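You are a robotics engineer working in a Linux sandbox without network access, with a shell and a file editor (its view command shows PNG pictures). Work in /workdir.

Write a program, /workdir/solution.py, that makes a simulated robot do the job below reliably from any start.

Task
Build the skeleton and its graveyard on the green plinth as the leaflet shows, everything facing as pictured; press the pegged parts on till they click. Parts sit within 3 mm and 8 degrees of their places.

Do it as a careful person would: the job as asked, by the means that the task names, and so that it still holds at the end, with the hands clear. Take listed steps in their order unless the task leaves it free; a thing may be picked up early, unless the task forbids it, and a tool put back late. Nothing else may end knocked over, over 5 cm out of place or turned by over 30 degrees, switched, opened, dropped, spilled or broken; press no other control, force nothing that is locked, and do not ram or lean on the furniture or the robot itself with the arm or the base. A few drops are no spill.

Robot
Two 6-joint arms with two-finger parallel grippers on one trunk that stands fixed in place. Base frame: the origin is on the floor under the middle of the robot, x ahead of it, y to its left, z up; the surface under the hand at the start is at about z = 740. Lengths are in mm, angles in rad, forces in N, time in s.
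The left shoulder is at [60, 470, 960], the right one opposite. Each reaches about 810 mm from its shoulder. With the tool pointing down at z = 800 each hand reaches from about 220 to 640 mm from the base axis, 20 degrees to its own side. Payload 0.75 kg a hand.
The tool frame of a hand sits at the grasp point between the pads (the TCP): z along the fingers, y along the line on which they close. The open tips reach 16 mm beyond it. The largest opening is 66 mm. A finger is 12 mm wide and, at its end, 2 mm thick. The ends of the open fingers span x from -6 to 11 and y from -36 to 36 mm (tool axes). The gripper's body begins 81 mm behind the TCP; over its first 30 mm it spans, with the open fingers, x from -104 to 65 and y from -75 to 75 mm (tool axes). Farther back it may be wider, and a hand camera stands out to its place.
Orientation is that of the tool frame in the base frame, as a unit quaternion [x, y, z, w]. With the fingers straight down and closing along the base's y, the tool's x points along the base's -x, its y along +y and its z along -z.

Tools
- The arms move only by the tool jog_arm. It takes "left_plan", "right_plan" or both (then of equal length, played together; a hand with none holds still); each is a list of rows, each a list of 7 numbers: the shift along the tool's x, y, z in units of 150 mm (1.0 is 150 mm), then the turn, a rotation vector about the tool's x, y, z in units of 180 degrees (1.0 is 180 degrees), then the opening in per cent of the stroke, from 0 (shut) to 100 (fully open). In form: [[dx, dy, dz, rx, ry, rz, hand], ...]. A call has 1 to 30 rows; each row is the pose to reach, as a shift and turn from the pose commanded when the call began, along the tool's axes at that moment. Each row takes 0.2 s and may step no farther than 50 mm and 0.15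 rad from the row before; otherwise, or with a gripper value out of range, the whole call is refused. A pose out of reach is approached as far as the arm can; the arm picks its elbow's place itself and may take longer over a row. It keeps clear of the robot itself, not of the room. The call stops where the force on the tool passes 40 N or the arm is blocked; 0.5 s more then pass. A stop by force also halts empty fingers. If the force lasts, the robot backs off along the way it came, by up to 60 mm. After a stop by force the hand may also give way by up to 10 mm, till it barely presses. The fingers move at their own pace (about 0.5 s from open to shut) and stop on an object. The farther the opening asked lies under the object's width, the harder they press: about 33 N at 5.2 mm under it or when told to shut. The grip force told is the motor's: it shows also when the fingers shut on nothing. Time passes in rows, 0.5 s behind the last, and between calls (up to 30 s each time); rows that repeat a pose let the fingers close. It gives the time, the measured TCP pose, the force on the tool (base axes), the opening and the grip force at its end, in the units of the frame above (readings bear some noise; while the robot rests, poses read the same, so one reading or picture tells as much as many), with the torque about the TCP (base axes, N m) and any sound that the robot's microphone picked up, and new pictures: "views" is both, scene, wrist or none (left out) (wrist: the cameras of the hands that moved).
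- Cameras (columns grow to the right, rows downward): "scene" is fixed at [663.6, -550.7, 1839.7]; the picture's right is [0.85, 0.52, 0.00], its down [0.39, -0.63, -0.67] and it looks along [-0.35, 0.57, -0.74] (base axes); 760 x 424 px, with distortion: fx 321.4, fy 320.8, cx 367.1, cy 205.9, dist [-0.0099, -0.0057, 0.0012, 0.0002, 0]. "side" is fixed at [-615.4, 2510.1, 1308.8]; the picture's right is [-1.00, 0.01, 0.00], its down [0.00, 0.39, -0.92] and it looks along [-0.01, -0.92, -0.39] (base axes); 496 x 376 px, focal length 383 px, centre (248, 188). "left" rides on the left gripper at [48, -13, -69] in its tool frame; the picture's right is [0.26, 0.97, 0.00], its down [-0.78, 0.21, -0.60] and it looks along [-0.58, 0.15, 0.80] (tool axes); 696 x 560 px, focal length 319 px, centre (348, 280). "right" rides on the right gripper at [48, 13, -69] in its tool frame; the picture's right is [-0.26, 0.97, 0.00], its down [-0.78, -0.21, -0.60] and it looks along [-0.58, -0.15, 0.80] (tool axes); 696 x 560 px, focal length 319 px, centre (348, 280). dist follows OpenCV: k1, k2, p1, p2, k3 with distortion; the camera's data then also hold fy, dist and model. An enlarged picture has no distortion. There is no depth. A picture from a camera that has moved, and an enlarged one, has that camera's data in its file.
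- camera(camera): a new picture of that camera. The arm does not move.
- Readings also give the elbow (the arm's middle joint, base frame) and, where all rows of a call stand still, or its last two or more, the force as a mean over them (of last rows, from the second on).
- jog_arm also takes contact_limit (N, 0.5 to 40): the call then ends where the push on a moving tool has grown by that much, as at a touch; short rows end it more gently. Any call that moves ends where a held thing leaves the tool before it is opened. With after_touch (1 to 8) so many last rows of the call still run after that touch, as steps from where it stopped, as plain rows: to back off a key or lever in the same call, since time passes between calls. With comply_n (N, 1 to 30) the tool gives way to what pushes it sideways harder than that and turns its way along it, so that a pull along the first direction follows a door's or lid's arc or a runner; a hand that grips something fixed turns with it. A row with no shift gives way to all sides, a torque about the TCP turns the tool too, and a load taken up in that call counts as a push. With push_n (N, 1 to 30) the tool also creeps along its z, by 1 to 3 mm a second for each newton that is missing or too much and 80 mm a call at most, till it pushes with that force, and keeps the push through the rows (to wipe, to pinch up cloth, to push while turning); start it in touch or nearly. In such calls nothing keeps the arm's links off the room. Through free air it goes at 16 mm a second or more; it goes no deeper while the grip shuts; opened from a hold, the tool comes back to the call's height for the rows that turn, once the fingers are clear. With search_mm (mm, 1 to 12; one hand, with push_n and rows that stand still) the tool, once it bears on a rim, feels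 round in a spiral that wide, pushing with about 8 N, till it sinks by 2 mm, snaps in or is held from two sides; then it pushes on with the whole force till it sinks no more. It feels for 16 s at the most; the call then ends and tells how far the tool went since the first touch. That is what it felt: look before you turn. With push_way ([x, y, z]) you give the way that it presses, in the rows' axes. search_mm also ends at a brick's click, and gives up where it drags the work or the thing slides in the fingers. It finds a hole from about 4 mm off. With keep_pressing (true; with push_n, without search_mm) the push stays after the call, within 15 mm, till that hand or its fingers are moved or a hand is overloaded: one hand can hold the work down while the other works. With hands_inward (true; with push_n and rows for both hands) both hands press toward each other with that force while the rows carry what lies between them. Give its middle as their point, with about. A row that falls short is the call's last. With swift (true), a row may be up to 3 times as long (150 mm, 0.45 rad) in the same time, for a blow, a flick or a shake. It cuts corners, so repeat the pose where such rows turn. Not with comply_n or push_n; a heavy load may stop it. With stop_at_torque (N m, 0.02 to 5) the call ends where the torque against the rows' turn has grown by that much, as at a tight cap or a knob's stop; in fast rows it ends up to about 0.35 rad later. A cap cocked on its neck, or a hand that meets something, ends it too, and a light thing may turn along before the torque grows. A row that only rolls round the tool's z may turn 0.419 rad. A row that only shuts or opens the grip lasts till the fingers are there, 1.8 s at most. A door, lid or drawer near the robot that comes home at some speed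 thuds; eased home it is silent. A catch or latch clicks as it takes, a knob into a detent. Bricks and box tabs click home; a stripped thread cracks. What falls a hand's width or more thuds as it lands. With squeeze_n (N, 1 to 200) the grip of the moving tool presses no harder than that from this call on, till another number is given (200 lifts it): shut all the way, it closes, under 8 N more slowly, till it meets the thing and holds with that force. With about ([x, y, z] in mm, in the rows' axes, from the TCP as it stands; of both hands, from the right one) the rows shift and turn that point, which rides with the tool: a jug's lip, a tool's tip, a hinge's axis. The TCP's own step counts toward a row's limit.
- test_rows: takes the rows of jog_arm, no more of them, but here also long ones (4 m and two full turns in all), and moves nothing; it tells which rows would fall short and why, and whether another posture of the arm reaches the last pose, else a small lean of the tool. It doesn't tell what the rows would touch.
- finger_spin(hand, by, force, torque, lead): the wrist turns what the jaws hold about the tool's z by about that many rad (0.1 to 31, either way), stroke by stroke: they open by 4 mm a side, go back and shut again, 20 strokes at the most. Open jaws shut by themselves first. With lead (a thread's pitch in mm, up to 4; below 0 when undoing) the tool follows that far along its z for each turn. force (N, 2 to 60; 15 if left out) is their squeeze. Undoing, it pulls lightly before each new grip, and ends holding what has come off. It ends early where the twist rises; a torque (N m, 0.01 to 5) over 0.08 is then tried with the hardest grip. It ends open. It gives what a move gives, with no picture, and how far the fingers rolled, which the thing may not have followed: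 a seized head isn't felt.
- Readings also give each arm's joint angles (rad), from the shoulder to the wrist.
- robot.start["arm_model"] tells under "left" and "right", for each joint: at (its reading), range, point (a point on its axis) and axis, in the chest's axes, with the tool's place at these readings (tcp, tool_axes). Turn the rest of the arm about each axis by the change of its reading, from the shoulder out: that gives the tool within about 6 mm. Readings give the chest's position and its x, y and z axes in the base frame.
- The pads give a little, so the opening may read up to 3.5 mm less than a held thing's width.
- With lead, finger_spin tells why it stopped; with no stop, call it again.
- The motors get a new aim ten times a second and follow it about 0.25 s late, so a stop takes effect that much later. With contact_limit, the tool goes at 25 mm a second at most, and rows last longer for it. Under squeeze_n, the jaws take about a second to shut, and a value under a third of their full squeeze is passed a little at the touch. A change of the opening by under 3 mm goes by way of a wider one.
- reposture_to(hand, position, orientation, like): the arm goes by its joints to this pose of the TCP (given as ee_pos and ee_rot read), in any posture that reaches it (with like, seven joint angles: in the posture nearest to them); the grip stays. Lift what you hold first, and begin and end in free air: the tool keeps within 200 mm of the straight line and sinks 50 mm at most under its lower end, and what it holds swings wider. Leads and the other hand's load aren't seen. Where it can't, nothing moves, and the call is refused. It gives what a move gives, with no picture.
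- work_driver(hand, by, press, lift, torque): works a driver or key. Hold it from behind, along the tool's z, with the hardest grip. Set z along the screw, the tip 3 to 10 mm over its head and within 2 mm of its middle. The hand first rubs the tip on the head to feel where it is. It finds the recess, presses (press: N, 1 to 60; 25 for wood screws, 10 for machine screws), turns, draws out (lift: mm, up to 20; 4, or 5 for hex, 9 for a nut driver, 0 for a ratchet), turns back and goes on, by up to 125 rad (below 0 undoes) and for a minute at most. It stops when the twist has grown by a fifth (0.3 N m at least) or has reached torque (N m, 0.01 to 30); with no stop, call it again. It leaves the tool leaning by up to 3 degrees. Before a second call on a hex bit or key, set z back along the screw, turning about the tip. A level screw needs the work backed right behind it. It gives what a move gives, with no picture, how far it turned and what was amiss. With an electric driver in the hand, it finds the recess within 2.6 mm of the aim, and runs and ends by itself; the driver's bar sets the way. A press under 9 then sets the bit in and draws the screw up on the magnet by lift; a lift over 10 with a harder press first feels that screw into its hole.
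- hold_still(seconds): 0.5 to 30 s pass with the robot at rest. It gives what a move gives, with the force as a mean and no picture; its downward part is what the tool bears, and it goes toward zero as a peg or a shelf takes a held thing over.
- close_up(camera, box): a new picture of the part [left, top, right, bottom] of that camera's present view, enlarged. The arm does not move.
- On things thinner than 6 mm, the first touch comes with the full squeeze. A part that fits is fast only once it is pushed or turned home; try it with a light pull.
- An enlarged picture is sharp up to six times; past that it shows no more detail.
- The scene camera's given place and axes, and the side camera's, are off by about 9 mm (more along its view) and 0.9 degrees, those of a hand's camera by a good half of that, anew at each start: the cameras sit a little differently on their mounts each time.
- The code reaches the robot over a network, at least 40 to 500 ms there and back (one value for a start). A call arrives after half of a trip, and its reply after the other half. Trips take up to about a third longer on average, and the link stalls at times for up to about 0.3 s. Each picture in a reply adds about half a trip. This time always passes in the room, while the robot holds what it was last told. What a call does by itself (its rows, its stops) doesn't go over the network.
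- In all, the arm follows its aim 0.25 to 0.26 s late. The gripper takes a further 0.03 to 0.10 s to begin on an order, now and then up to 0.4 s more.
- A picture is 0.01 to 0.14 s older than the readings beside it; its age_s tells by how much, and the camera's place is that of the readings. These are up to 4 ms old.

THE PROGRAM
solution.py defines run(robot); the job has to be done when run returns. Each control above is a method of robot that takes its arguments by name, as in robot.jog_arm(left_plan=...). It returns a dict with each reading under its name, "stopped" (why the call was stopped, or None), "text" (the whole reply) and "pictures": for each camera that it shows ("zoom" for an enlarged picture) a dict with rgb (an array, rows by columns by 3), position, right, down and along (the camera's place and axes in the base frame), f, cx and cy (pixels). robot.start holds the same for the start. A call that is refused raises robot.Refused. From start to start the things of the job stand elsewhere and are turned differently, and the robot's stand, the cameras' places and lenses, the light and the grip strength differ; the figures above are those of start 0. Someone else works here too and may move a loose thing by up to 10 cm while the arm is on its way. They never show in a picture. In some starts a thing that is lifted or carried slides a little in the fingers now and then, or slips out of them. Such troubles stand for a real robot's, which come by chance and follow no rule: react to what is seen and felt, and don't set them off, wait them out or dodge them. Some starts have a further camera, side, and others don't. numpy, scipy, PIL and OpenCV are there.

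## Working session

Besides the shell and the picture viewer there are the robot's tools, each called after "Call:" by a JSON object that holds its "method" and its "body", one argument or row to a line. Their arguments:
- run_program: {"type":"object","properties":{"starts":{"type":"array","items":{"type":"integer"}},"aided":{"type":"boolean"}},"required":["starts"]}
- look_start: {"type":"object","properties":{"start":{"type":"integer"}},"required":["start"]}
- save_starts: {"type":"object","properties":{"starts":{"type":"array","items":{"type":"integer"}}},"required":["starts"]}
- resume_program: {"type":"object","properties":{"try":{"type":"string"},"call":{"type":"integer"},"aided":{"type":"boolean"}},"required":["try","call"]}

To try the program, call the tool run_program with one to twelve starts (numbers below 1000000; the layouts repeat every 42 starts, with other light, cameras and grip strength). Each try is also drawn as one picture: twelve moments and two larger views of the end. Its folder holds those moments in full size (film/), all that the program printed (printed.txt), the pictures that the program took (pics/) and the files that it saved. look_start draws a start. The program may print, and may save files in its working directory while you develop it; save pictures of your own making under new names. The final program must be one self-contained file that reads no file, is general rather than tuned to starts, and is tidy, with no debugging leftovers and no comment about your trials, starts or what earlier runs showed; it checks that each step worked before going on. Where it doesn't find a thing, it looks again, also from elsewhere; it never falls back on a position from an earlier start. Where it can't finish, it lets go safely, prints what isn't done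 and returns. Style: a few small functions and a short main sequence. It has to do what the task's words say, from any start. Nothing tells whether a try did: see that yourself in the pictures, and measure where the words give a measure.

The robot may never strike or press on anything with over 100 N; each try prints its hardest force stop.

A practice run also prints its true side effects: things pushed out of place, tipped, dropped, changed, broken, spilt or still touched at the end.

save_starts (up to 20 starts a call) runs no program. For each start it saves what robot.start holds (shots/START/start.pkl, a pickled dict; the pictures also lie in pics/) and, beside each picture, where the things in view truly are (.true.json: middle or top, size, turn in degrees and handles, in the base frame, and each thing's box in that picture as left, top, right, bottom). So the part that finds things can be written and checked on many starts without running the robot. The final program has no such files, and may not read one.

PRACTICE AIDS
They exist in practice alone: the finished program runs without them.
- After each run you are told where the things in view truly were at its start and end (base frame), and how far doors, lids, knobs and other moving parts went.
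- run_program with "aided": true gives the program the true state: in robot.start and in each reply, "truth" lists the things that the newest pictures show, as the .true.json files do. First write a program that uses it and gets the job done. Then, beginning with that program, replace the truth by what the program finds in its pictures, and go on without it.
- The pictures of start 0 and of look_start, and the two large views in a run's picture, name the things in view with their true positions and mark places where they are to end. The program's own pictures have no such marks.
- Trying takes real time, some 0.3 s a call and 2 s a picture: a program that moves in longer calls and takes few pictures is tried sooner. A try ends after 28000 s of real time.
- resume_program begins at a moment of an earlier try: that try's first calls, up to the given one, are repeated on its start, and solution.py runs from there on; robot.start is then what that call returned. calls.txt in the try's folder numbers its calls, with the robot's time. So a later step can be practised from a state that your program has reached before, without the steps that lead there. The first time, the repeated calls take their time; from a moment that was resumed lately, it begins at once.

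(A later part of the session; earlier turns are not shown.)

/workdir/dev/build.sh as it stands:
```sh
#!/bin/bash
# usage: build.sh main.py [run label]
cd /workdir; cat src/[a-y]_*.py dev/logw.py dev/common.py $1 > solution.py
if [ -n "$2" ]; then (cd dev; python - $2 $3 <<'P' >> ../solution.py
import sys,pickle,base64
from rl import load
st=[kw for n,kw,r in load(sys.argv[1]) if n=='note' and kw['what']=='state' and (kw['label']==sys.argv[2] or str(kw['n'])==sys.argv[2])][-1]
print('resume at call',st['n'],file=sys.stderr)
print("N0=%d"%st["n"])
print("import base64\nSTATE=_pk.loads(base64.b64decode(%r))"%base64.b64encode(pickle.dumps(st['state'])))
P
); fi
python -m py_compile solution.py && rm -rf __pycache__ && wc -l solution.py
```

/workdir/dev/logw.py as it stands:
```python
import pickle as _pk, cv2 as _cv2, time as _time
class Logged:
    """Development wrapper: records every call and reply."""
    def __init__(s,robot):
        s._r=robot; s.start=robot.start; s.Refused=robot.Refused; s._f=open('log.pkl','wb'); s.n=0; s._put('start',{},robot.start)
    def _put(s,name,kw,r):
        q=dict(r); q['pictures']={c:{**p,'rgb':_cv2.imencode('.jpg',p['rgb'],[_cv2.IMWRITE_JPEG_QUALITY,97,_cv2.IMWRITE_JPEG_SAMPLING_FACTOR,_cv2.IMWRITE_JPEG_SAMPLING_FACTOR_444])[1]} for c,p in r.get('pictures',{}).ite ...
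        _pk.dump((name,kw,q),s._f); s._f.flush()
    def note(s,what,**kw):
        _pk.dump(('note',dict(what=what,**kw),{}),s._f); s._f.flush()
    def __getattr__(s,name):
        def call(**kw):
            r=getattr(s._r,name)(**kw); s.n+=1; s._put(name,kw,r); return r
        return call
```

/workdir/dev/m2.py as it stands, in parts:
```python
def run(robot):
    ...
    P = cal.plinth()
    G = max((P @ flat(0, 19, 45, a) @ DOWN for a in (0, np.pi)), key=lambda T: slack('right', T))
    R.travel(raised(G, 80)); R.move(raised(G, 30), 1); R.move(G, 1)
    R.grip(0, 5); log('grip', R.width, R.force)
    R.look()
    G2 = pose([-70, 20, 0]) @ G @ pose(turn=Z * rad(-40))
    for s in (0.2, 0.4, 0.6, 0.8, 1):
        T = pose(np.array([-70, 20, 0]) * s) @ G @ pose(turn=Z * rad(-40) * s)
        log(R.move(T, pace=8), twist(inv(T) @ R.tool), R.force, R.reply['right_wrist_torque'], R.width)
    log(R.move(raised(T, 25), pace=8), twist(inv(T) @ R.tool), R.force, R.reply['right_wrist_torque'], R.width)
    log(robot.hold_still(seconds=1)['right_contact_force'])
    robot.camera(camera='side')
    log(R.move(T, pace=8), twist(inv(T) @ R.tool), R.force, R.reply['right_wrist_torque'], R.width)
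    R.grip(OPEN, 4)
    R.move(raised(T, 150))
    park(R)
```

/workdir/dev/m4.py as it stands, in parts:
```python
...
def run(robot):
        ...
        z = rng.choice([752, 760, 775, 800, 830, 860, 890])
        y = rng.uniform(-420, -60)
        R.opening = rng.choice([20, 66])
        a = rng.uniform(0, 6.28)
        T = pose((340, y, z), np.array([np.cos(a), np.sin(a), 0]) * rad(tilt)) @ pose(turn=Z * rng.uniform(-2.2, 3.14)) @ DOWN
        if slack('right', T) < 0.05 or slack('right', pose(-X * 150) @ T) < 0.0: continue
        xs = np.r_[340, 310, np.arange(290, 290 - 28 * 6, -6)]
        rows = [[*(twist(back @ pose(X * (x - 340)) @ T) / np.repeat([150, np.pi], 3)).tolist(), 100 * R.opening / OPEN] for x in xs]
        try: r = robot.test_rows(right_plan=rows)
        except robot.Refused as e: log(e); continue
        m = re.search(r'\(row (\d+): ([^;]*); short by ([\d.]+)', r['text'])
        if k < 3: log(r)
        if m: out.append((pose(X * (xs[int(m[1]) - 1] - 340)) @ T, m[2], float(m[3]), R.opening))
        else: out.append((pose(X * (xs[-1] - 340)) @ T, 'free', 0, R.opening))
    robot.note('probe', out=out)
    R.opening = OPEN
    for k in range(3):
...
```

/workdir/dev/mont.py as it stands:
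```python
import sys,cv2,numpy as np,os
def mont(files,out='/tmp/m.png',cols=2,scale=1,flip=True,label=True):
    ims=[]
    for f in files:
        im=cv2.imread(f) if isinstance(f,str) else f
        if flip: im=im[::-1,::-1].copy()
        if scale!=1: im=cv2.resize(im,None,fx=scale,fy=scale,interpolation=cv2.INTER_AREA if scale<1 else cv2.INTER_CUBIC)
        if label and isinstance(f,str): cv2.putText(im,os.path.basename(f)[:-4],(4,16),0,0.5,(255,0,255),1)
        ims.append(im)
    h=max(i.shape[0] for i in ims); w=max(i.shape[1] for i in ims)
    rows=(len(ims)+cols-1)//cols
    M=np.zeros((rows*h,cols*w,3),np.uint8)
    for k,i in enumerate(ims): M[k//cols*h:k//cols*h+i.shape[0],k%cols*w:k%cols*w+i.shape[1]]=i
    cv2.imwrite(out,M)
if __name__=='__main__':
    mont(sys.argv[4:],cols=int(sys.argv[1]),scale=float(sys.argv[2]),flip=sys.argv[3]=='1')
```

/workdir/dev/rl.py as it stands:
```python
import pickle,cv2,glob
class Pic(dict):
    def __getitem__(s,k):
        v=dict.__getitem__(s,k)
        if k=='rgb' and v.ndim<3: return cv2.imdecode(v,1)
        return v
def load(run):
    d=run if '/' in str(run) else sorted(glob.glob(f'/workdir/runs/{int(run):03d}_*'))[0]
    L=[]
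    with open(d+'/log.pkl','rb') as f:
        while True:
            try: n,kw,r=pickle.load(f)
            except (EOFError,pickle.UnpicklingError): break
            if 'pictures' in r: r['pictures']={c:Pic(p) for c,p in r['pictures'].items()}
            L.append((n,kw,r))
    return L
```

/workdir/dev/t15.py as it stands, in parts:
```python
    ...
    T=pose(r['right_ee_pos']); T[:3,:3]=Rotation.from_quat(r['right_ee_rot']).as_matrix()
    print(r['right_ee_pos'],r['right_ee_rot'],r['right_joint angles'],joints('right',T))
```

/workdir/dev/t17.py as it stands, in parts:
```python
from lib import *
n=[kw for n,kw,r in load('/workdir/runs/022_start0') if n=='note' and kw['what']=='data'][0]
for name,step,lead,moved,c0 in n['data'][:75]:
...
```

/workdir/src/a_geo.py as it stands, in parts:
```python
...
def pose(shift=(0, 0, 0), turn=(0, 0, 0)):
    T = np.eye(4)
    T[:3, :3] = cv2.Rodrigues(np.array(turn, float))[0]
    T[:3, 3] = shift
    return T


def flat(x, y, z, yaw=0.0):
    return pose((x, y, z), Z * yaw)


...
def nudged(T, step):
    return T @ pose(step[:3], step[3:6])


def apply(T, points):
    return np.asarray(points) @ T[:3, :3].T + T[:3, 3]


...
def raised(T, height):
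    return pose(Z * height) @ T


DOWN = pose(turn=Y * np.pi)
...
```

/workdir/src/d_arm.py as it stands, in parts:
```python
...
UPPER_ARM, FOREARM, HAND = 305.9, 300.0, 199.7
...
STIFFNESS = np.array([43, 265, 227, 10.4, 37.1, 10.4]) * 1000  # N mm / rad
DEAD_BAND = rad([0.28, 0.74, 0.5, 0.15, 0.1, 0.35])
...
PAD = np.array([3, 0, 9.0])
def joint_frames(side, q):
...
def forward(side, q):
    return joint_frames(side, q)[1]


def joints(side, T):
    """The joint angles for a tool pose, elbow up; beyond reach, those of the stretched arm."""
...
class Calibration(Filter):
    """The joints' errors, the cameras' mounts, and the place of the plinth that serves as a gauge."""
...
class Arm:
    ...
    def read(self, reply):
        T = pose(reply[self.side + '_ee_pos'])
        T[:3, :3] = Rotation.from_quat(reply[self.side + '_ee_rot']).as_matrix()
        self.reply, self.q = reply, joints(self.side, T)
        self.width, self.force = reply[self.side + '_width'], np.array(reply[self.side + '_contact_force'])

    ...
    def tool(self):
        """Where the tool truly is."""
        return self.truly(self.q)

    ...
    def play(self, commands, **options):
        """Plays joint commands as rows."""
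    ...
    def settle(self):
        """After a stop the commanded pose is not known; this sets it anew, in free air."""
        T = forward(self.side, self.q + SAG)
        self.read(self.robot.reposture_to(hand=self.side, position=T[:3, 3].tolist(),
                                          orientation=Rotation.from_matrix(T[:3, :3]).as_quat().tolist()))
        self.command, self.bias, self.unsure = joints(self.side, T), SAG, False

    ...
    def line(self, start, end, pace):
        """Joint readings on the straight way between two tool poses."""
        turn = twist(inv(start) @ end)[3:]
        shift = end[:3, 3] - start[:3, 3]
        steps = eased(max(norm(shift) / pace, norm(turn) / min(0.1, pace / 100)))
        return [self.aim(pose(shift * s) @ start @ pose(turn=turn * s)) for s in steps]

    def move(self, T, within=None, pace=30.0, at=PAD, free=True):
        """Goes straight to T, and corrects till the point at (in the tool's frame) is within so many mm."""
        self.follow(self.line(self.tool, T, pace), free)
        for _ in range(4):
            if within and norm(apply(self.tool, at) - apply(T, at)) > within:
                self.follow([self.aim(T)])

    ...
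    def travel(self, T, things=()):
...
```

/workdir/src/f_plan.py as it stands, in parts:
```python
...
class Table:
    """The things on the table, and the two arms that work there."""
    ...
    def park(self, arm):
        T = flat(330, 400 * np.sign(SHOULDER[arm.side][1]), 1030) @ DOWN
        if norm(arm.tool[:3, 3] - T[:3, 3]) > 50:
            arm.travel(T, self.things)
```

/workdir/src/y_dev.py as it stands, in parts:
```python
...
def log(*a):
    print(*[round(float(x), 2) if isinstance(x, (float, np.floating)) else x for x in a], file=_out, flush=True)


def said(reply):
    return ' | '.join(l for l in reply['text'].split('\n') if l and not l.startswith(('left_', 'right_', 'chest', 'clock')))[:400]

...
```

```bash
cd /workdir/dev; cat > t18.py <<'E'
from lib import *
L=load('/workdir/runs/022_start0'); side='right'
def P(r):
    T=pose(r[side+'_ee_pos']); T[:3,:3]=Rotation.from_quat(r[side+'_ee_rot']).as_matrix(); return T
C=None; k=0; prev=None
for n,kw,r in L:
    if n=='reposture_to' and kw['hand']==side:
        C=pose(kw['position']); C[:3,:3]=Rotation.from_quat(kw['orientation']).as_matrix()
    if n=='jog_arm' and 'right_plan' in kw and C is not None:
        C=nudged(C,np.array(kw['right_plan'][-1][:6])*np.repeat([150,np.pi],3))
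        T=P(r); q=joints(side,T); c=joints(side,C); fr=joint_frames(side,q)[0]
        F=np.array(r[side+'_contact_force']); M=np.array(r[side+'_wrist_torque'])*1000
        tau=np.array([a@(np.cross(T[:3,3]-o,F)+M) for o,a in fr])
        ja=np.array(r[side+'_joint angles'])[[0,1,3,4,5,6]]
        k+=1
        if 50<k<85: print(k,'lead',np.degrees(c-q),'tau/K',np.degrees(-tau/STIFFNESS),'dq',np.degrees(q-prev[0])[[1,2,4]],'dja',np.degrees(ja-prev[1])[[1,2,4]].round(1))
        prev=q,ja
E
python t18.py
```

```text
51 lead [-0.03 -1.28 -0.61 -0.04 -0.09  0.14] tau/K [ 0.48 -0.12 -0.14  0.76 -0.3  -0.16] dq [-0.03 -0.01  0.2 ] dja [0.  0.  0.2]
52 lead [ 0.   -1.38 -0.44 -0.09  0.2   0.  ] tau/K [ 0.1   0.17  0.47 -0.02  1.79 -0.11] dq [ 0.07 -0.18 -0.24] dja [ 0.   0.  -0.4]
53 lead [-0.04 -1.27 -0.74  0.01 -0.14 -0.09] tau/K [-0.38 -0.06 -0.03 -0.62 -0.02 -0.17] dq [-0.04  0.12  0.58] dja [-0.1  0.   0.7]
54 lead [-0.06 -1.34 -0.49  0.08 -0.15 -0.13] tau/K [-0.48 -0.06  0.   -0.89  0.16 -0.28] dq [ 0.03 -0.13 -0.21] dja [ 0.   0.  -0.3]
55 lead [ 0.01 -1.39 -0.62 -0.07 -0.27  0.01] tau/K [-0.14 -0.3  -0.52  0.04 -1.63 -0.32] dq [0.72 0.   0.27] dja [0.8 0.  0.2]
56 lead [-0.07 -1.28 -0.73  0.06  0.07 -0.14] tau/K [ 0.89 -0.25 -0.44  1.35 -1.39  0.06] dq [-0.6   0.11 -0.08] dja [-0.5 -0.1  0.2]
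57 lead [-0.03 -1.4  -0.67 -0.06  0.26  0.13] tau/K [ 0.52 -0.16  0.13  0.54  1.05 -0.  ] dq [-0.04  0.18  0.11] dja [-0.1  0.1  0.1]
58 lead [-0.02 -1.43 -0.5  -0.07  0.03 -0.04] tau/K [-0.61 -0.15 -0.08 -0.79  0.01  0.39] dq [ 0.05 -0.14 -0.31] dja [ 0.   0.  -0.5]
59 lead [ 0.03 -1.21 -0.59 -0.04 -0.24  0.06] tau/K [ 0.11 -0.16 -0.41 -0.11 -1.49 -0.  ] dq [ 0.35 -0.05  0.36] dja [0.3 0.1 0.4]
60 lead [-0.05 -1.14 -0.71 -0.04  0.19 -0.01] tau/K [ 0.43 -0.02  0.03  0.78  0.18  0.  ] dq [ 0.01  0.07 -0.07] dja [ 0.1 -0.1  0. ]
61 lead [ 0.02 -1.18 -0.3  -0.07 -0.57 -0.04] tau/K [-0.12 -0.19 -0.55 -0.22 -2.13 -0.17] dq [ 0.06 -0.34  0.69] dja [ 0.  -0.2  0.6]
62 lead [-0.03 -1.02 -0.45 -0.07 -0.44  0.02] tau/K [-0.12 -0.1  -0.56 -0.31 -2.47  0.05] dq [ 0.05 -0.19  0.55] dja [ 0.2 -0.4  0.8]
63 lead [ 0.04 -1.46 -0.39 -0.08 -0.35  0.21] tau/K [-0.14 -0.19 -0.23  0.01 -0.55 -0.06] dq [ 0.61 -0.25  0.47] dja [ 0.5 -0.1  0.3]
64 lead [-0.04 -1.36 -0.57 -0.    0.26 -0.02] tau/K [-0.2  -0.05  0.24 -0.25  1.34  0.17] dq [-0.61 -0.07 -0.14] dja [-0.6 -0.1 -0.2]
65 lead [-0.02 -1.33 -0.41 -0.04 -0.08 -0.1 ] tau/K [-0.28 -0.02  0.05 -0.32  0.24  0.11] dq [ 0.04 -0.23 -0.48] dja [ 0.  -0.1 -0.6]
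66 lead [-0.02 -1.09 -0.62  0.04  0.04 -0.02] tau/K [-0.63  0.    0.12 -0.78  0.56  0.06] dq [ 0.36 -0.02  0.02] dja [ 0.4 -0.1  0.1]
67 lead [ 0.06 -1.44 -0.78 -0.04 -0.04  0.09] tau/K [ 0.33 -0.23 -0.25  0.62 -0.46 -0.01] dq [0.43 0.14 0.1 ] dja [0.5 0.  0.2]
68 lead [ 0.01 -1.27 -0.39 -0.07 -0.14  0.06] tau/K [-0.39 -0.05  0.05 -0.57  0.49 -0.  ] dq [-0.87 -0.25  0.2 ] dja [-1.  0.  0.]
69 lead [-0.02 -1.17 -0.81  0.02  0.18 -0.01] tau/K [ 0.15 -0.17 -0.38  0.36 -1.35  0.05] dq [-0.11  0.17  0.04] dja [0.  0.  0.3]
70 lead [-0.   -1.32 -0.61 -0.06  0.2   0.04] tau/K [-0.06  0.03  0.16  0.05  0.76 -0.17] dq [ 0.55 -0.03 -0.11] dja [ 0.5 -0.1 -0.1]
71 lead [-0.   -1.39 -0.6   0.04  0.12  0.12] tau/K [ 0.43 -0.01  0.11  0.5   0.69 -0.12] dq [-0.25 -0.04 -0.02] dja [-0.2 -0.1 -0.1]
72 lead [-0.04 -1.38 -0.56  0.15  0.48 -0.02] tau/K [-0.23 -0.01  0.27 -0.23  1.34  0.07] dq [ 0.06 -0.08 -0.74] dja [ 0.   0.  -0.7]
73 lead [ 0.03 -1.28 -0.62 -0.14 -0.25  0.13] tau/K [-0.16 -0.29 -0.44 -0.52 -1.26  0.05] dq [-0.04 -0.02  0.94] dja [-0.1  0.   0.8]
74 lead [-0.02 -1.33 -0.58  0.1  -0.12 -0.02] tau/K [-0.45 -0.04  0.06 -0.3   0.51  0.49] dq [ 0.   -0.06 -0.25] dja [ 0.   0.  -0.2]
75 lead [-0.02 -1.28 -0.67  0.06  0.04 -0.  ] tau/K [-0.37  0.03  0.06 -0.58  0.21  0.17] dq [-0.05  0.02 -0.14] dja [ 0.   0.  -0.1]
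76 lead [ 0.03 -1.27 -0.56 -0.2  -0.3   0.03] tau/K [ 0.51 -0.09 -0.2   0.46 -0.77 -0.1 ] dq [ 0.54 -0.08  0.32] dja [ 0.5 -0.1  0.3]
77 lead [-0.03 -1.36 -0.46  0.18  0.05  0.07] tau/K [-0.27  0.07  0.36 -0.1   1.62 -0.06] dq [-0.43 -0.18 -0.02] dja [-0.4 -0.1 -0.1]
78 lead [ 0.   -1.3  -0.78 -0.02  0.22 -0.04] tau/K [ 0.13 -0.06  0.    0.39  0.29 -0.12] dq [-0.02  0.14 -0.62] dja [ 0.   0.1 -0.6]
79 lead [-0.04 -1.56 -0.56  0.04 -0.51 -0.02] tau/K [ 0.1  -0.36 -0.47  0.05 -1.14  0.05] dq [ 0.68 -0.09  0.59] dja [ 0.7 -0.1  0.6]
80 lead [ 0.04 -1.31 -0.63 -0.16  0.07  0.25] tau/K [-0.75 -0.17 -0.2  -1.   -0.5   0.  ] dq [-0.71 -0.01  0.01] dja [-0.7  0.   0.1]
81 lead [-0.03 -1.34 -0.28  0.13 -0.14 -0.19] tau/K [0.37 0.03 0.1  0.85 0.32 0.12] dq [-0.03 -0.36 -0.23] dja [ 0.  -0.5 -0.2]
82 lead [ 0.01 -1.35 -0.64 -0.07  0.13  0.08] tau/K [ 0.07 -0.13  0.04  0.48  0.67 -0.06] dq [-0.02  0.    0.08] dja [-0.1  0.   0.1]
83 lead [ 0.04 -1.11 -0.58 -0.11 -0.42  0.12] tau/K [-0.11 -0.22 -0.56 -0.56 -2.12 -0.  ] dq [ 0.48 -0.06  0.47] dja [0.5 0.1 0.3]
84 lead [ 0.02 -1.2  -0.76 -0.06  0.3   0.09] tau/K [-0.78  0.05  0.2  -1.02  0.84 -0.22] dq [ 0.2   0.11 -0.25] dja [ 0.2  0.  -0.2]
```

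```bash
cd /workdir; cat > dev/m8.py <<'E'

def run(robot):
    robot = Logged(robot)
    cal = Calibration(); L, R = (Arm(robot, side, cal) for side in ('left', 'right')); table = Table((L, R))
    table.park(L); out = []
    R.travel(flat(330, -20, 850) @ DOWN)
    c0 = R.command.copy()
    for j, amp, n in ((4, 1.2, 15), (3, 1.2, 15), (5, 1.5, 10), (0, .9, 12), (1, 1.8, 15), (2, 1.8, 15)):
        for w in np.r_[np.arange(1, n + 1), np.arange(n - 1, -n - 1, -1), np.arange(-n + 1, 1)] / n:
            c = c0 + np.eye(6)[j] * rad(amp) * w
            R.play([c]); out.append((j, c - c0, R.q - c0, np.array(R.reply['right_joint angles'])[[0, 1, 3, 4, 5, 6]], R.tool[:3, 3]))
    robot.note('wave', out=out)
E
dev/build.sh dev/m8.py
cat > dev/t19.py <<'E'
from lib import *
out=[kw for n,kw,r in load(int(sys.argv[1])) if n=='note'][0]['out']; ims=[]
for j in (4,3,5,0,1,2):
    o=[x for x in out if x[0]==j]; C=np.degrees([x[1] for x in o]); Q=np.degrees([x[2] for x in o]); A=np.degrees([x[3] for x in o]); A[:,2]-=A[:,1]-A[0,1]*0 if 0 else 0
    im=np.full((330,460,3),255,'u1'); t=np.linspace(5,455,len(C))
    cv2.polylines(im,[np.int32(np.c_[t,165-C[:,j]*85])],False,(0,0,0),1)
    for k,col in enumerate(((255,0,0),(0,160,0),(0,0,255),(200,200,0),(255,0,255),(0,160,255))):
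        cv2.polylines(im,[np.int32(np.c_[t,165-(A[:,k]-A[0,k])*85])],False,col,2 if k==j else 1); cv2.putText(im,f'j{k}',(60+30*k,14),0,.5,col)
    cv2.putText(im,f'cmd {j}',(3,14),0,.5,(0,0,0)); ims.append(im)
mont(ims,cols=3,flip=False)
E
```

```text
1208 solution.py
```

Call:
{"method": "run_program", "body": {
  "starts": [0]
}}

```text
start 0: the program ran to its end; ended at 403 s after 336 calls; force stops 0; side effects: none; picture: runs/023_start0/film.png
truly, at the start (base frame, mm): graveyard plinth middle [421.0, -101.0, 771.0], turned -135.0 degrees; gravestone middle [486.0, -260.0, 776.0], turned -90.0 degrees; grave cross middle [486.0, -336.0, 779.0], turned -90.0 degrees; picket fence middle [431.0, -260.0, 766.0], turned -90.0 degrees; picket fence middle [431.0, -336.0, 766.0], turned -90.0 degrees; toy candle middle [388.0, -298.0, 770.0], turned -90.0 degrees; leg bone middle [464.0, 169.0, 767.0], turned 180.0 degrees; arm bone middle [465.0, 93.0, 768.0], turned 180.0 degrees; leg bone middle [464.0, 131.0, 767.0], turned 180.0 degrees; arm bone middle [465.0, 55.0, 768.0], turned 180.0 degrees; grinning pumpkin middle [220.0, -148.0, 755.0], turned 99.0 degrees; raven middle [233.0, -206.0, 757.0], turned 78.0 degrees; pelvis middle [472.0, 232.0, 753.0], turned 179.0 degrees; backbone middle [335.0, 226.0, 758.0], turned -136.0 degrees; ribcage middle [212.0, 63.0, 765.0], turned -77.0 degrees; grinning skull middle [354.0, 86.0, 773.0], turned -74.0 degrees
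truly, at the end (base frame, mm): graveyard plinth middle [421.0, -101.0, 771.0], turned -135.0 degrees; gravestone middle [486.0, -260.0, 776.0], turned -90.0 degrees; grave cross middle [486.0, -336.0, 779.0], turned -90.0 degrees; picket fence middle [431.0, -260.0, 766.0], turned -90.0 degrees; picket fence middle [431.0, -336.0, 766.0], turned -90.0 degrees; toy candle middle [388.0, -298.0, 770.0], turned -90.0 degrees; leg bone middle [464.0, 169.0, 767.0], turned 180.0 degrees; arm bone middle [465.0, 93.0, 768.0], turned 180.0 degrees; leg bone middle [464.0, 131.0, 767.0], turned 180.0 degrees; arm bone middle [465.0, 55.0, 768.0], turned 180.0 degrees; grinning pumpkin middle [220.0, -148.0, 755.0], turned 99.0 degrees; raven middle [233.0, -206.0, 757.0], turned 78.0 degrees; pelvis middle [472.0, 232.0, 753.0], turned 179.0 degrees; backbone middle [335.0, 226.0, 758.0], turned -136.0 degrees; ribcage middle [212.0, 63.0, 765.0], turned -77.0 degrees; grinning skull middle [354.0, 86.0, 773.0], turned -74.0 degrees
```

```bash
cd /workdir/dev; rm -f /tmp/m.png; python t19.py 23
```

```text
(no output)
```

View /tmp/m.png

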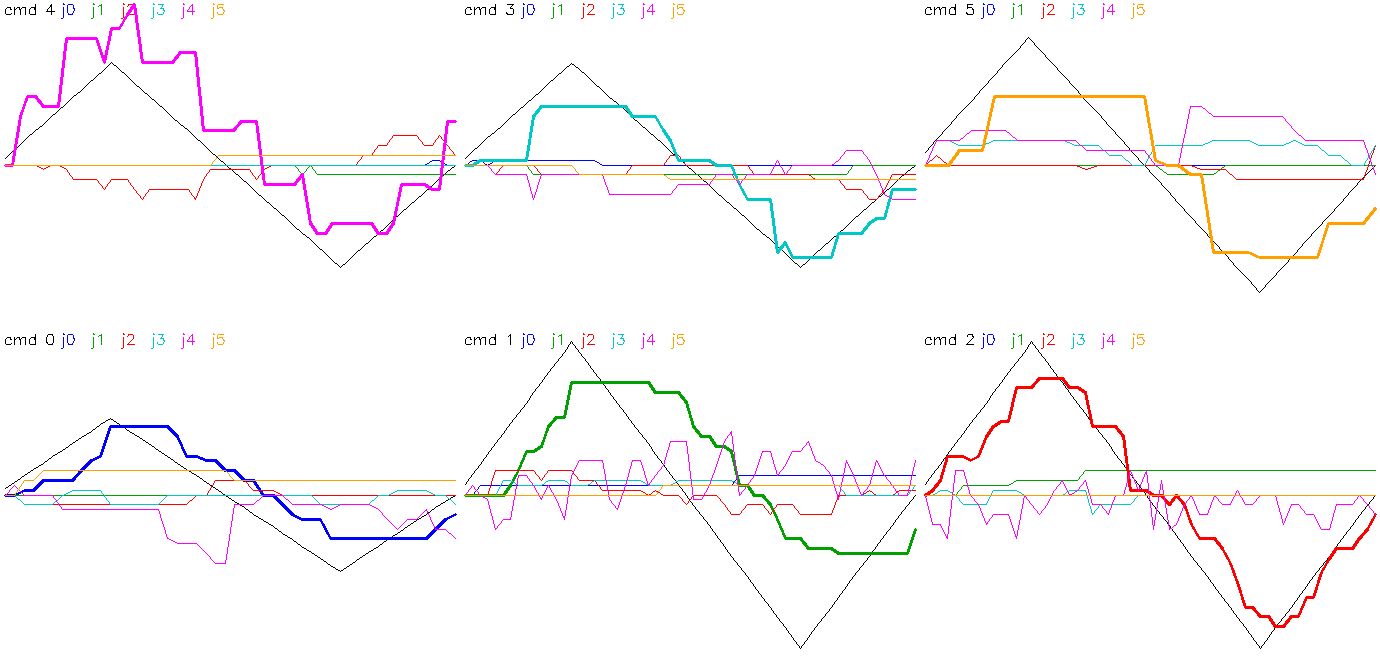

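```bash
cd /workdir; cat > dev/m8.py <<'E'

def run(robot):
    robot = Logged(robot)
    cal = Calibration(); L, R = (Arm(robot, side, cal) for side in ('left', 'right')); table = Table((L, R))
    table.park(L); out = []
    R.travel(flat(330, -20, 850) @ DOWN)
    c0 = R.command.copy(); roll = np.eye(6)[5]
    for key, j, amp, n, d in ((4, 4, 1.2, 15, .8), (3, 3, 1.2, 15, .8), (5, 4, 1.2, 15, 1.6), (0, 0, .9, 12, .8), (1, 1, 1.8, 15, .8), (2, 1, 1.8, 15, 1.6)):
        for w in np.r_[np.arange(1, n + 1), np.arange(n - 1, -n - 1, -1), np.arange(-n + 1, 1)] / n:
            c = c0 + np.eye(6)[j] * rad(amp) * w
            R.play([c + roll * rad(d), c - roll * rad(d)]); out.append((key, c - c0, R.q - c0, np.array(R.reply['right_joint angles'])[[0, 1, 3, 4, 5, 6]], R.tool[:3, 3]))
    robot.note('wave', out=out)
E
dev/build.sh dev/m8.py; sed -i 's/o=\[x for x in out if x\[0\]==j\]; C=np.degrees(\[x\[1\] for x in o\]);/o=[x for x in out if x[0]==j]; C=np.degrees([x[1] for x in o]); j=int(abs(C).max(0).argmax());/' dev/t19.py
```

```text
1208 solution.py
```

Call:
{"method": "run_program", "body": {
  "starts": [0]
}}

```text
start 0: the program ran to its end; ended at 499 s after 356 calls; force stops 0; side effects: none; picture: runs/024_start0/film.png
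truly, at the start (base frame, mm): graveyard plinth middle [421.0, -101.0, 771.0], turned -135.0 degrees; gravestone middle [486.0, -260.0, 776.0], turned -90.0 degrees; grave cross middle [486.0, -336.0, 779.0], turned -90.0 degrees; picket fence middle [431.0, -260.0, 766.0], turned -90.0 degrees; picket fence middle [431.0, -336.0, 766.0], turned -90.0 degrees; toy candle middle [388.0, -298.0, 770.0], turned -90.0 degrees; leg bone middle [464.0, 169.0, 767.0], turned 180.0 degrees; arm bone middle [465.0, 93.0, 768.0], turned 180.0 degrees; leg bone middle [464.0, 131.0, 767.0], turned 180.0 degrees; arm bone middle [465.0, 55.0, 768.0], turned 180.0 degrees; grinning pumpkin middle [220.0, -148.0, 755.0], turned 99.0 degrees; raven middle [233.0, -206.0, 757.0], turned 78.0 degrees; pelvis middle [472.0, 232.0, 753.0], turned 179.0 degrees; backbone middle [335.0, 226.0, 758.0], turned -136.0 degrees; ribcage middle [212.0, 63.0, 765.0], turned -77.0 degrees; grinning skull middle [354.0, 86.0, 773.0], turned -74.0 degrees
truly, at the end (base frame, mm): graveyard plinth middle [421.0, -101.0, 771.0], turned -135.0 degrees; gravestone middle [486.0, -260.0, 776.0], turned -90.0 degrees; grave cross middle [486.0, -336.0, 779.0], turned -90.0 degrees; picket fence middle [431.0, -260.0, 766.0], turned -90.0 degrees; picket fence middle [431.0, -336.0, 766.0], turned -90.0 degrees; toy candle middle [388.0, -298.0, 770.0], turned -90.0 degrees; leg bone middle [464.0, 169.0, 767.0], turned 180.0 degrees; arm bone middle [465.0, 93.0, 768.0], turned 180.0 degrees; leg bone middle [464.0, 131.0, 767.0], turned 180.0 degrees; arm bone middle [465.0, 55.0, 768.0], turned 180.0 degrees; grinning pumpkin middle [220.0, -148.0, 755.0], turned 99.0 degrees; raven middle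 [233.0, -206.0, 757.0], turned 78.0 degrees; pelvis middle [472.0, 232.0, 753.0], turned 179.0 degrees; backbone middle [335.0, 226.0, 758.0], turned -136.0 degrees; ribcage middle [212.0, 63.0, 765.0], turned -77.0 degrees; grinning skull middle [354.0, 86.0, 773.0], turned -74.0 degrees
```

```bash
cd /workdir/dev; rm -f /tmp/m.png; python t19.py 24
```

```text
(no output)
```

View /tmp/m.png

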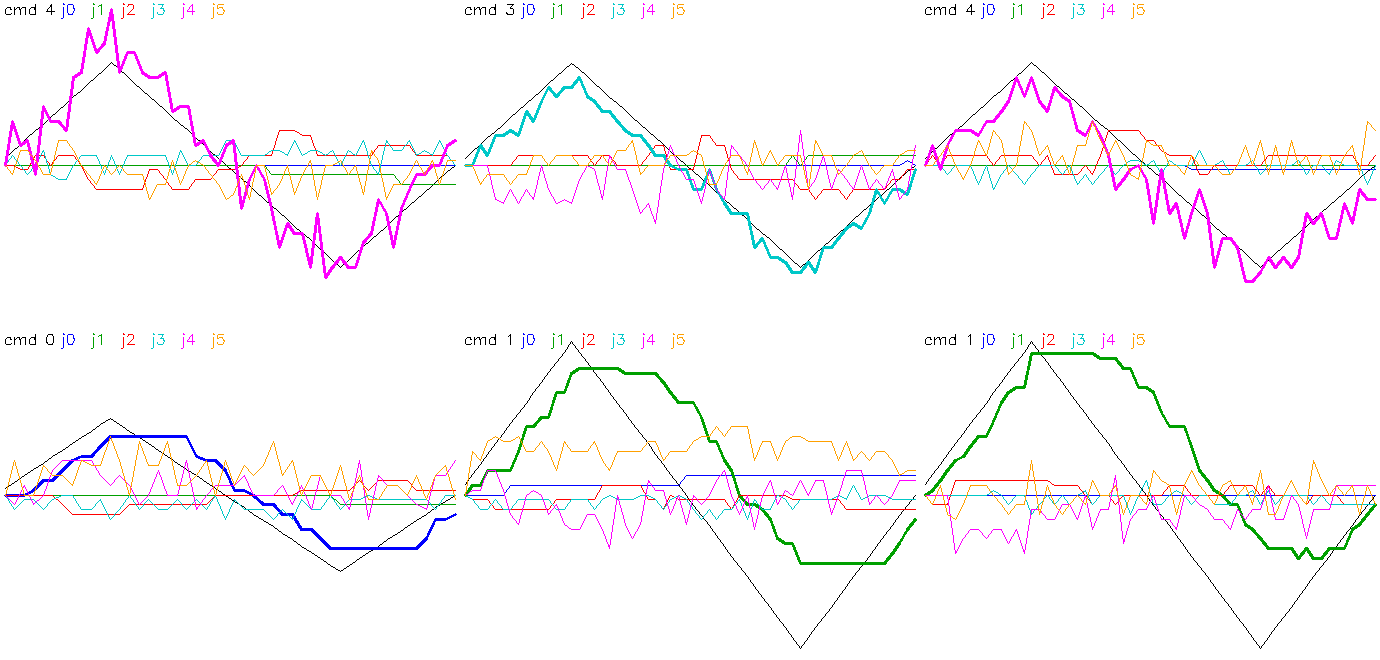

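```bash
cd /workdir; cat > dev/m8.py <<'E'

def run(robot):
    robot = Logged(robot)
    cal = Calibration(); L, R = (Arm(robot, side, cal) for side in ('left', 'right')); table = Table((L, R))
    table.park(L); out = []
    R.travel(flat(330, -20, 850) @ DOWN)
    c0 = R.command.copy(); roll = np.eye(6)[5]
    ja = lambda: np.array(R.reply['right_joint angles'])[[0, 1, 3, 4, 5, 6]]
    off = ja() - R.q; log(off * 1000)
    off = np.array([0, np.pi / 2 - np.arctan2(60, 300), np.arctan2(60, 300), 0, 0, 0]); log(off * 1000)
    for key, j, amp, n, mode in ((4, 4, 1.2, 15, 'rep'), (3, 1, 1.8, 15, 'rep'), (5, 4, .01, 10, 'roll'), (0, 1, 1.8, 15, 'hold'), (1, 1, 1.8, 15, 'z'), (2, 4, .01, 10, 'there')):
        for w in np.r_[np.arange(1, n + 1), np.arange(n - 1, -n - 1, -1), np.arange(-n + 1, 1)] / n:
            c = c0 + np.eye(6)[j] * rad(amp) * w
            if mode == 'rep':
                T = forward('right', c)
                R.read(robot.reposture_to(hand='right', position=T[:3, 3].tolist(), orientation=Rotation.from_matrix(T[:3, :3]).as_quat().tolist(), like=np.insert(c + off, 2, 0).tolist())); R.command = c
            elif mode == 'roll': R.play([c + roll * rad(2), c, c, c, c])
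            elif mode == 'hold': R.play([c] * 8)
            elif mode == 'z': c = joints('right', raised(forward('right', c0), -w * 15)); R.play([c])
            elif mode == 'there': R.play([c + np.eye(6)[1] * rad(.5), c])
            out.append((key, c - c0, R.q - c0, ja(), R.tool[:3, 3]))
        log(said(R.reply))
    robot.note('wave', out=out)
E
dev/build.sh dev/m8.py
```

```text
1219 solution.py
```

Call:
{"method": "run_program", "body": {
  "starts": [0]
}}

```text
start 0: the program ran to its end; ended at 517 s after 328 calls; force stops 0; side effects: none; picture: runs/025_start0/film.png
truly, at the start (base frame, mm): graveyard plinth middle [421.0, -101.0, 771.0], turned -135.0 degrees; gravestone middle [486.0, -260.0, 776.0], turned -90.0 degrees; grave cross middle [486.0, -336.0, 779.0], turned -90.0 degrees; picket fence middle [431.0, -260.0, 766.0], turned -90.0 degrees; picket fence middle [431.0, -336.0, 766.0], turned -90.0 degrees; toy candle middle [388.0, -298.0, 770.0], turned -90.0 degrees; leg bone middle [464.0, 169.0, 767.0], turned 180.0 degrees; arm bone middle [465.0, 93.0, 768.0], turned 180.0 degrees; leg bone middle [464.0, 131.0, 767.0], turned 180.0 degrees; arm bone middle [465.0, 55.0, 768.0], turned 180.0 degrees; grinning pumpkin middle [220.0, -148.0, 755.0], turned 99.0 degrees; raven middle [233.0, -206.0, 757.0], turned 78.0 degrees; pelvis middle [472.0, 232.0, 753.0], turned 179.0 degrees; backbone middle [335.0, 226.0, 758.0], turned -136.0 degrees; ribcage middle [212.0, 63.0, 765.0], turned -77.0 degrees; grinning skull middle [354.0, 86.0, 773.0], turned -74.0 degrees
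truly, at the end (base frame, mm): graveyard plinth middle [421.0, -101.0, 771.0], turned -135.0 degrees; gravestone middle [486.0, -260.0, 776.0], turned -90.0 degrees; grave cross middle [486.0, -336.0, 779.0], turned -90.0 degrees; picket fence middle [431.0, -260.0, 766.0], turned -90.0 degrees; picket fence middle [431.0, -336.0, 766.0], turned -90.0 degrees; toy candle middle [388.0, -298.0, 770.0], turned -90.0 degrees; leg bone middle [464.0, 169.0, 767.0], turned 180.0 degrees; arm bone middle [465.0, 93.0, 768.0], turned 180.0 degrees; leg bone middle [464.0, 131.0, 767.0], turned 180.0 degrees; arm bone middle [465.0, 55.0, 768.0], turned 180.0 degrees; grinning pumpkin middle [220.0, -148.0, 755.0], turned 99.0 degrees; raven middle [233.0, -206.0, 757.0], turned 78.0 degrees; pelvis middle [472.0, 232.0, 753.0], turned 179.0 degrees; backbone middle [335.0, 226.0, 758.0], turned -136.0 degrees; ribcage middle [212.0, 63.0, 765.0], turned -77.0 degrees; grinning skull middle [354.0, 86.0, 773.0], turned -74.0 degrees
```

```bash
cd /workdir/dev; rm -f /tmp/m.png; python t19.py 25; cat ../runs/025*/out.txt
```

```text
[   0.4 1374.3  196.3    2.4   -0.9   -2.7]
[   0.  1373.4  197.4    0.     0.     0. ]


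right joints allow a turn about the tool's z of: [1.92, -4.014]
right joints allow a turn about the tool's z of: [1.92, -4.014]
right joints allow a turn about the tool's z of: [1.92, -4.014]
right joints allow a turn about the tool's z of: [1.92, -4.014]
```

View /tmp/m.png

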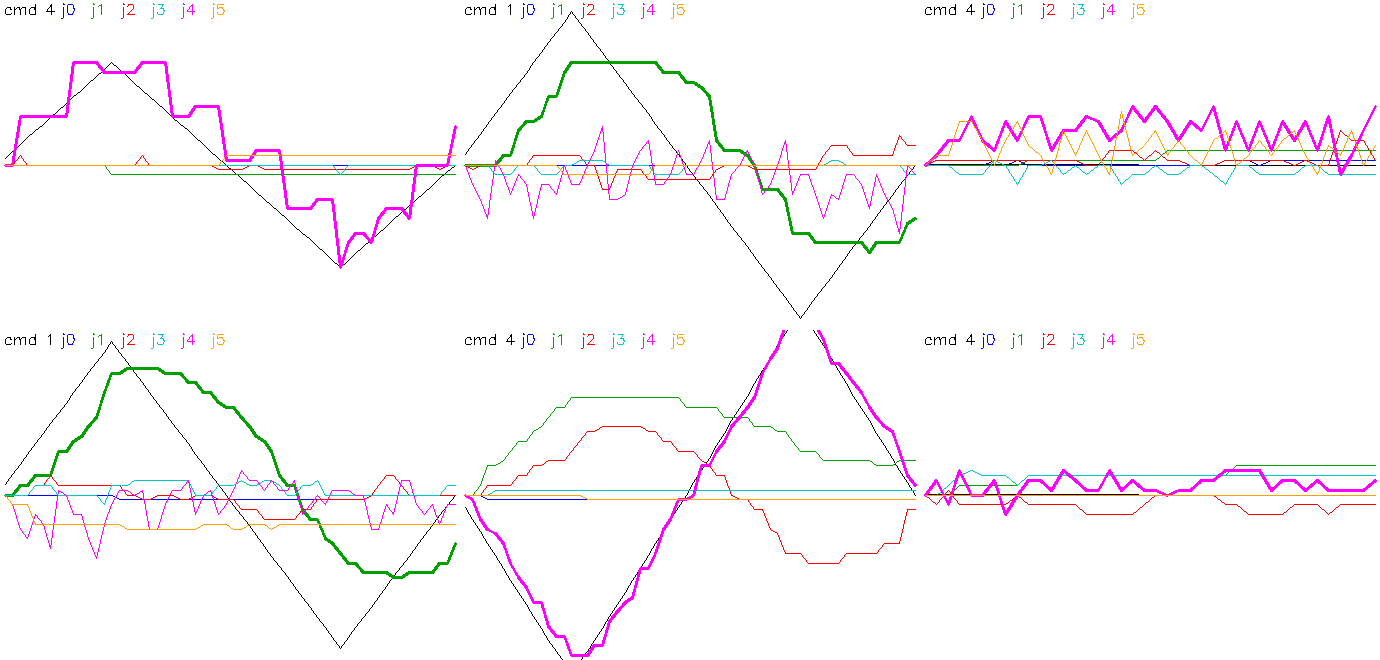

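```bash
cd /workdir; cat > dev/m7.py <<'E'

def run(robot):
    robot = Logged(robot)
    cal = Calibration(); L, R = (Arm(robot, side, cal) for side in ('left', 'right')); table = Table((L, R))
    table.park(L); rng = np.random.default_rng(1); data = []; res = []
    def keep(c):
        """The command with the same first three joints and the orientation as it is."""
        T = forward('right', R.command); P = forward('right', c)
        T[:3, 3] = P[:3, 3] - HAND * P[:3, 2] + HAND * T[:3, 2]
        return joints('right', T)
    def shift(v, n=3):
        T = forward('right', R.command)
        R.play([joints('right', pose(v * s) @ T) for s in np.arange(1, n + 1) / n])
    for place, tilt in (((330, -20, 830), 0), ((300, -90, 920), 0), ((330, -300, 830), 20)):
      G = flat(*place) @ DOWN @ pose(turn=Y * rad(tilt))
      R.travel(raised(G, 20))
      for name in ('T1', 'T2'):
        for trial in range(6):
            goal = apply(G, PAD) + np.r_[rng.uniform(-2, 2, 2), 0]
            R.move(raised(pose(goal - apply(G, PAD)) @ G, 14), pace=5)
            hi = R.bias + DEAD_BAND * [0, 1, 0, 0, 0, 0]
            path = R.line(R.tool, raised(pose(goal - apply(G, PAD)) @ G, 7), 2)
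            R.play([q + hi for q in path])
            shift(-Z * (apply(R.tool, PAD)[2] - goal[2] - 4))
            band0 = {1: DEAD_BAND[0], -1: DEAD_BAND[0]}; first = (goal - apply(R.tool, PAD)); mid2 = R.command[2]
            for n in range(14):
                p0 = apply(R.tool, PAD); frames = joint_frames(R.side, R.q)[0]
                J = np.transpose([np.cross(a, p0 - o) for o, a in frames]); m = (goal - p0)[:2]
                if norm(m) < .45: break
                d0, d4 = np.linalg.solve(J[:2, [0, 4]], m); c = R.command.copy(); q = R.q
                d0 *= abs(d0) * norm(J[:, 0]) > .3; d4 *= abs(d4) * 200 > .3
                if name == 'T2' and abs(c[2] - d4 - mid2) < rad(.4):
                    c[2] -= d4; c[0] = q[0] + d0 + R.bias[0]; drive = c.copy(); drive[0] += np.sign(d0) * band0[np.sign(d0) or 1]
                    c, drive = keep(c), keep(drive)
                else:
                    c[4] += d4 + mid2 - c[2]; c[2] = mid2; c[5] += q[0] + d0 + R.bias[0] - c[0]; c[0] = q[0] + d0 + R.bias[0]; drive = c.copy(); drive[[0, 5]] += np.sign(d0) * band0[np.sign(d0) or 1]
                c0 = R.command
                R.play([c0 + (drive - c0) * k for k in (.5, .8, .93, 1, 1)] + [c])
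                if d0: band0[np.sign(d0)] += .6 * np.sign(d0) * (d0 - R.q[0] + q[0])
            m0 = goal - apply(R.tool, PAD); es = []
            for k in range(5):
                h = apply(R.tool, PAD)[2] - goal[2]
                if h < 0: break
                shift(-Z * (h + 1)); es.append(goal - apply(R.tool, PAD))
            e = goal - apply(R.tool, PAD)
            log(name, place, 'first', first, 'calls', n, 'err', m0, 'down calls', k, 'err', e); res.append((name, n, norm(m0[:2]), k, h, norm(e[:2])))
    robot.note('data', data=data, res=res)
E
dev/build.sh dev/m7.py
```

```text
1243 solution.py
```

Call:
{"method": "run_program", "body": {
  "starts": [42]
}}

```text
start 42: the program ran to its end; ended at 544 s after 327 calls; force stops 0; side effects: none; picture: runs/026_start42/film.png
truly, at the start (base frame, mm): graveyard plinth middle [421.0, -101.0, 771.0], turned -135.0 degrees; gravestone middle [486.0, -260.0, 776.0], turned -90.0 degrees; grave cross middle [486.0, -336.0, 779.0], turned -90.0 degrees; picket fence middle [431.0, -260.0, 766.0], turned -90.0 degrees; picket fence middle [431.0, -336.0, 766.0], turned -90.0 degrees; toy candle middle [388.0, -298.0, 770.0], turned -90.0 degrees; leg bone middle [464.0, 169.0, 767.0], turned 180.0 degrees; arm bone middle [465.0, 93.0, 768.0], turned 180.0 degrees; leg bone middle [464.0, 131.0, 767.0], turned 180.0 degrees; arm bone middle [465.0, 55.0, 768.0], turned 180.0 degrees; grinning pumpkin middle [220.0, -148.0, 755.0], turned 99.0 degrees; raven middle [233.0, -206.0, 757.0], turned 78.0 degrees; pelvis middle [472.0, 232.0, 753.0], turned 179.0 degrees; backbone middle [335.0, 226.0, 758.0], turned -136.0 degrees; ribcage middle [212.0, 63.0, 765.0], turned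 -77.0 degrees; grinning skull middle [354.0, 86.0, 773.0], turned -74.0 degrees
truly, at the end (base frame, mm): graveyard plinth middle [421.0, -101.0, 771.0], turned -135.0 degrees; gravestone middle [486.0, -260.0, 776.0], turned -90.0 degrees; grave cross middle [486.0, -336.0, 779.0], turned -90.0 degrees; picket fence middle [431.0, -260.0, 766.0], turned -90.0 degrees; picket fence middle [431.0, -336.0, 766.0], turned -90.0 degrees; toy candle middle [388.0, -298.0, 770.0], turned -90.0 degrees; leg bone middle [464.0, 169.0, 767.0], turned 180.0 degrees; arm bone middle [465.0, 93.0, 768.0], turned 180.0 degrees; leg bone middle [464.0, 131.0, 767.0], turned 180.0 degrees; arm bone middle [465.0, 55.0, 768.0], turned 180.0 degrees; grinning pumpkin middle [220.0, -148.0, 755.0], turned 99.0 degrees; raven middle [233.0, -206.0, 757.0], turned 78.0 degrees; pelvis middle [472.0, 232.0, 753.0], turned 179.0 degrees; backbone middle [335.0, 226.0, 758.0], turned -136.0 degrees; ribcage middle [212.0, 63.0, 765.0], turned -77.0 degrees; grinning skull middle [354.0, 86.0, 773.0], turned -74.0 degrees
```

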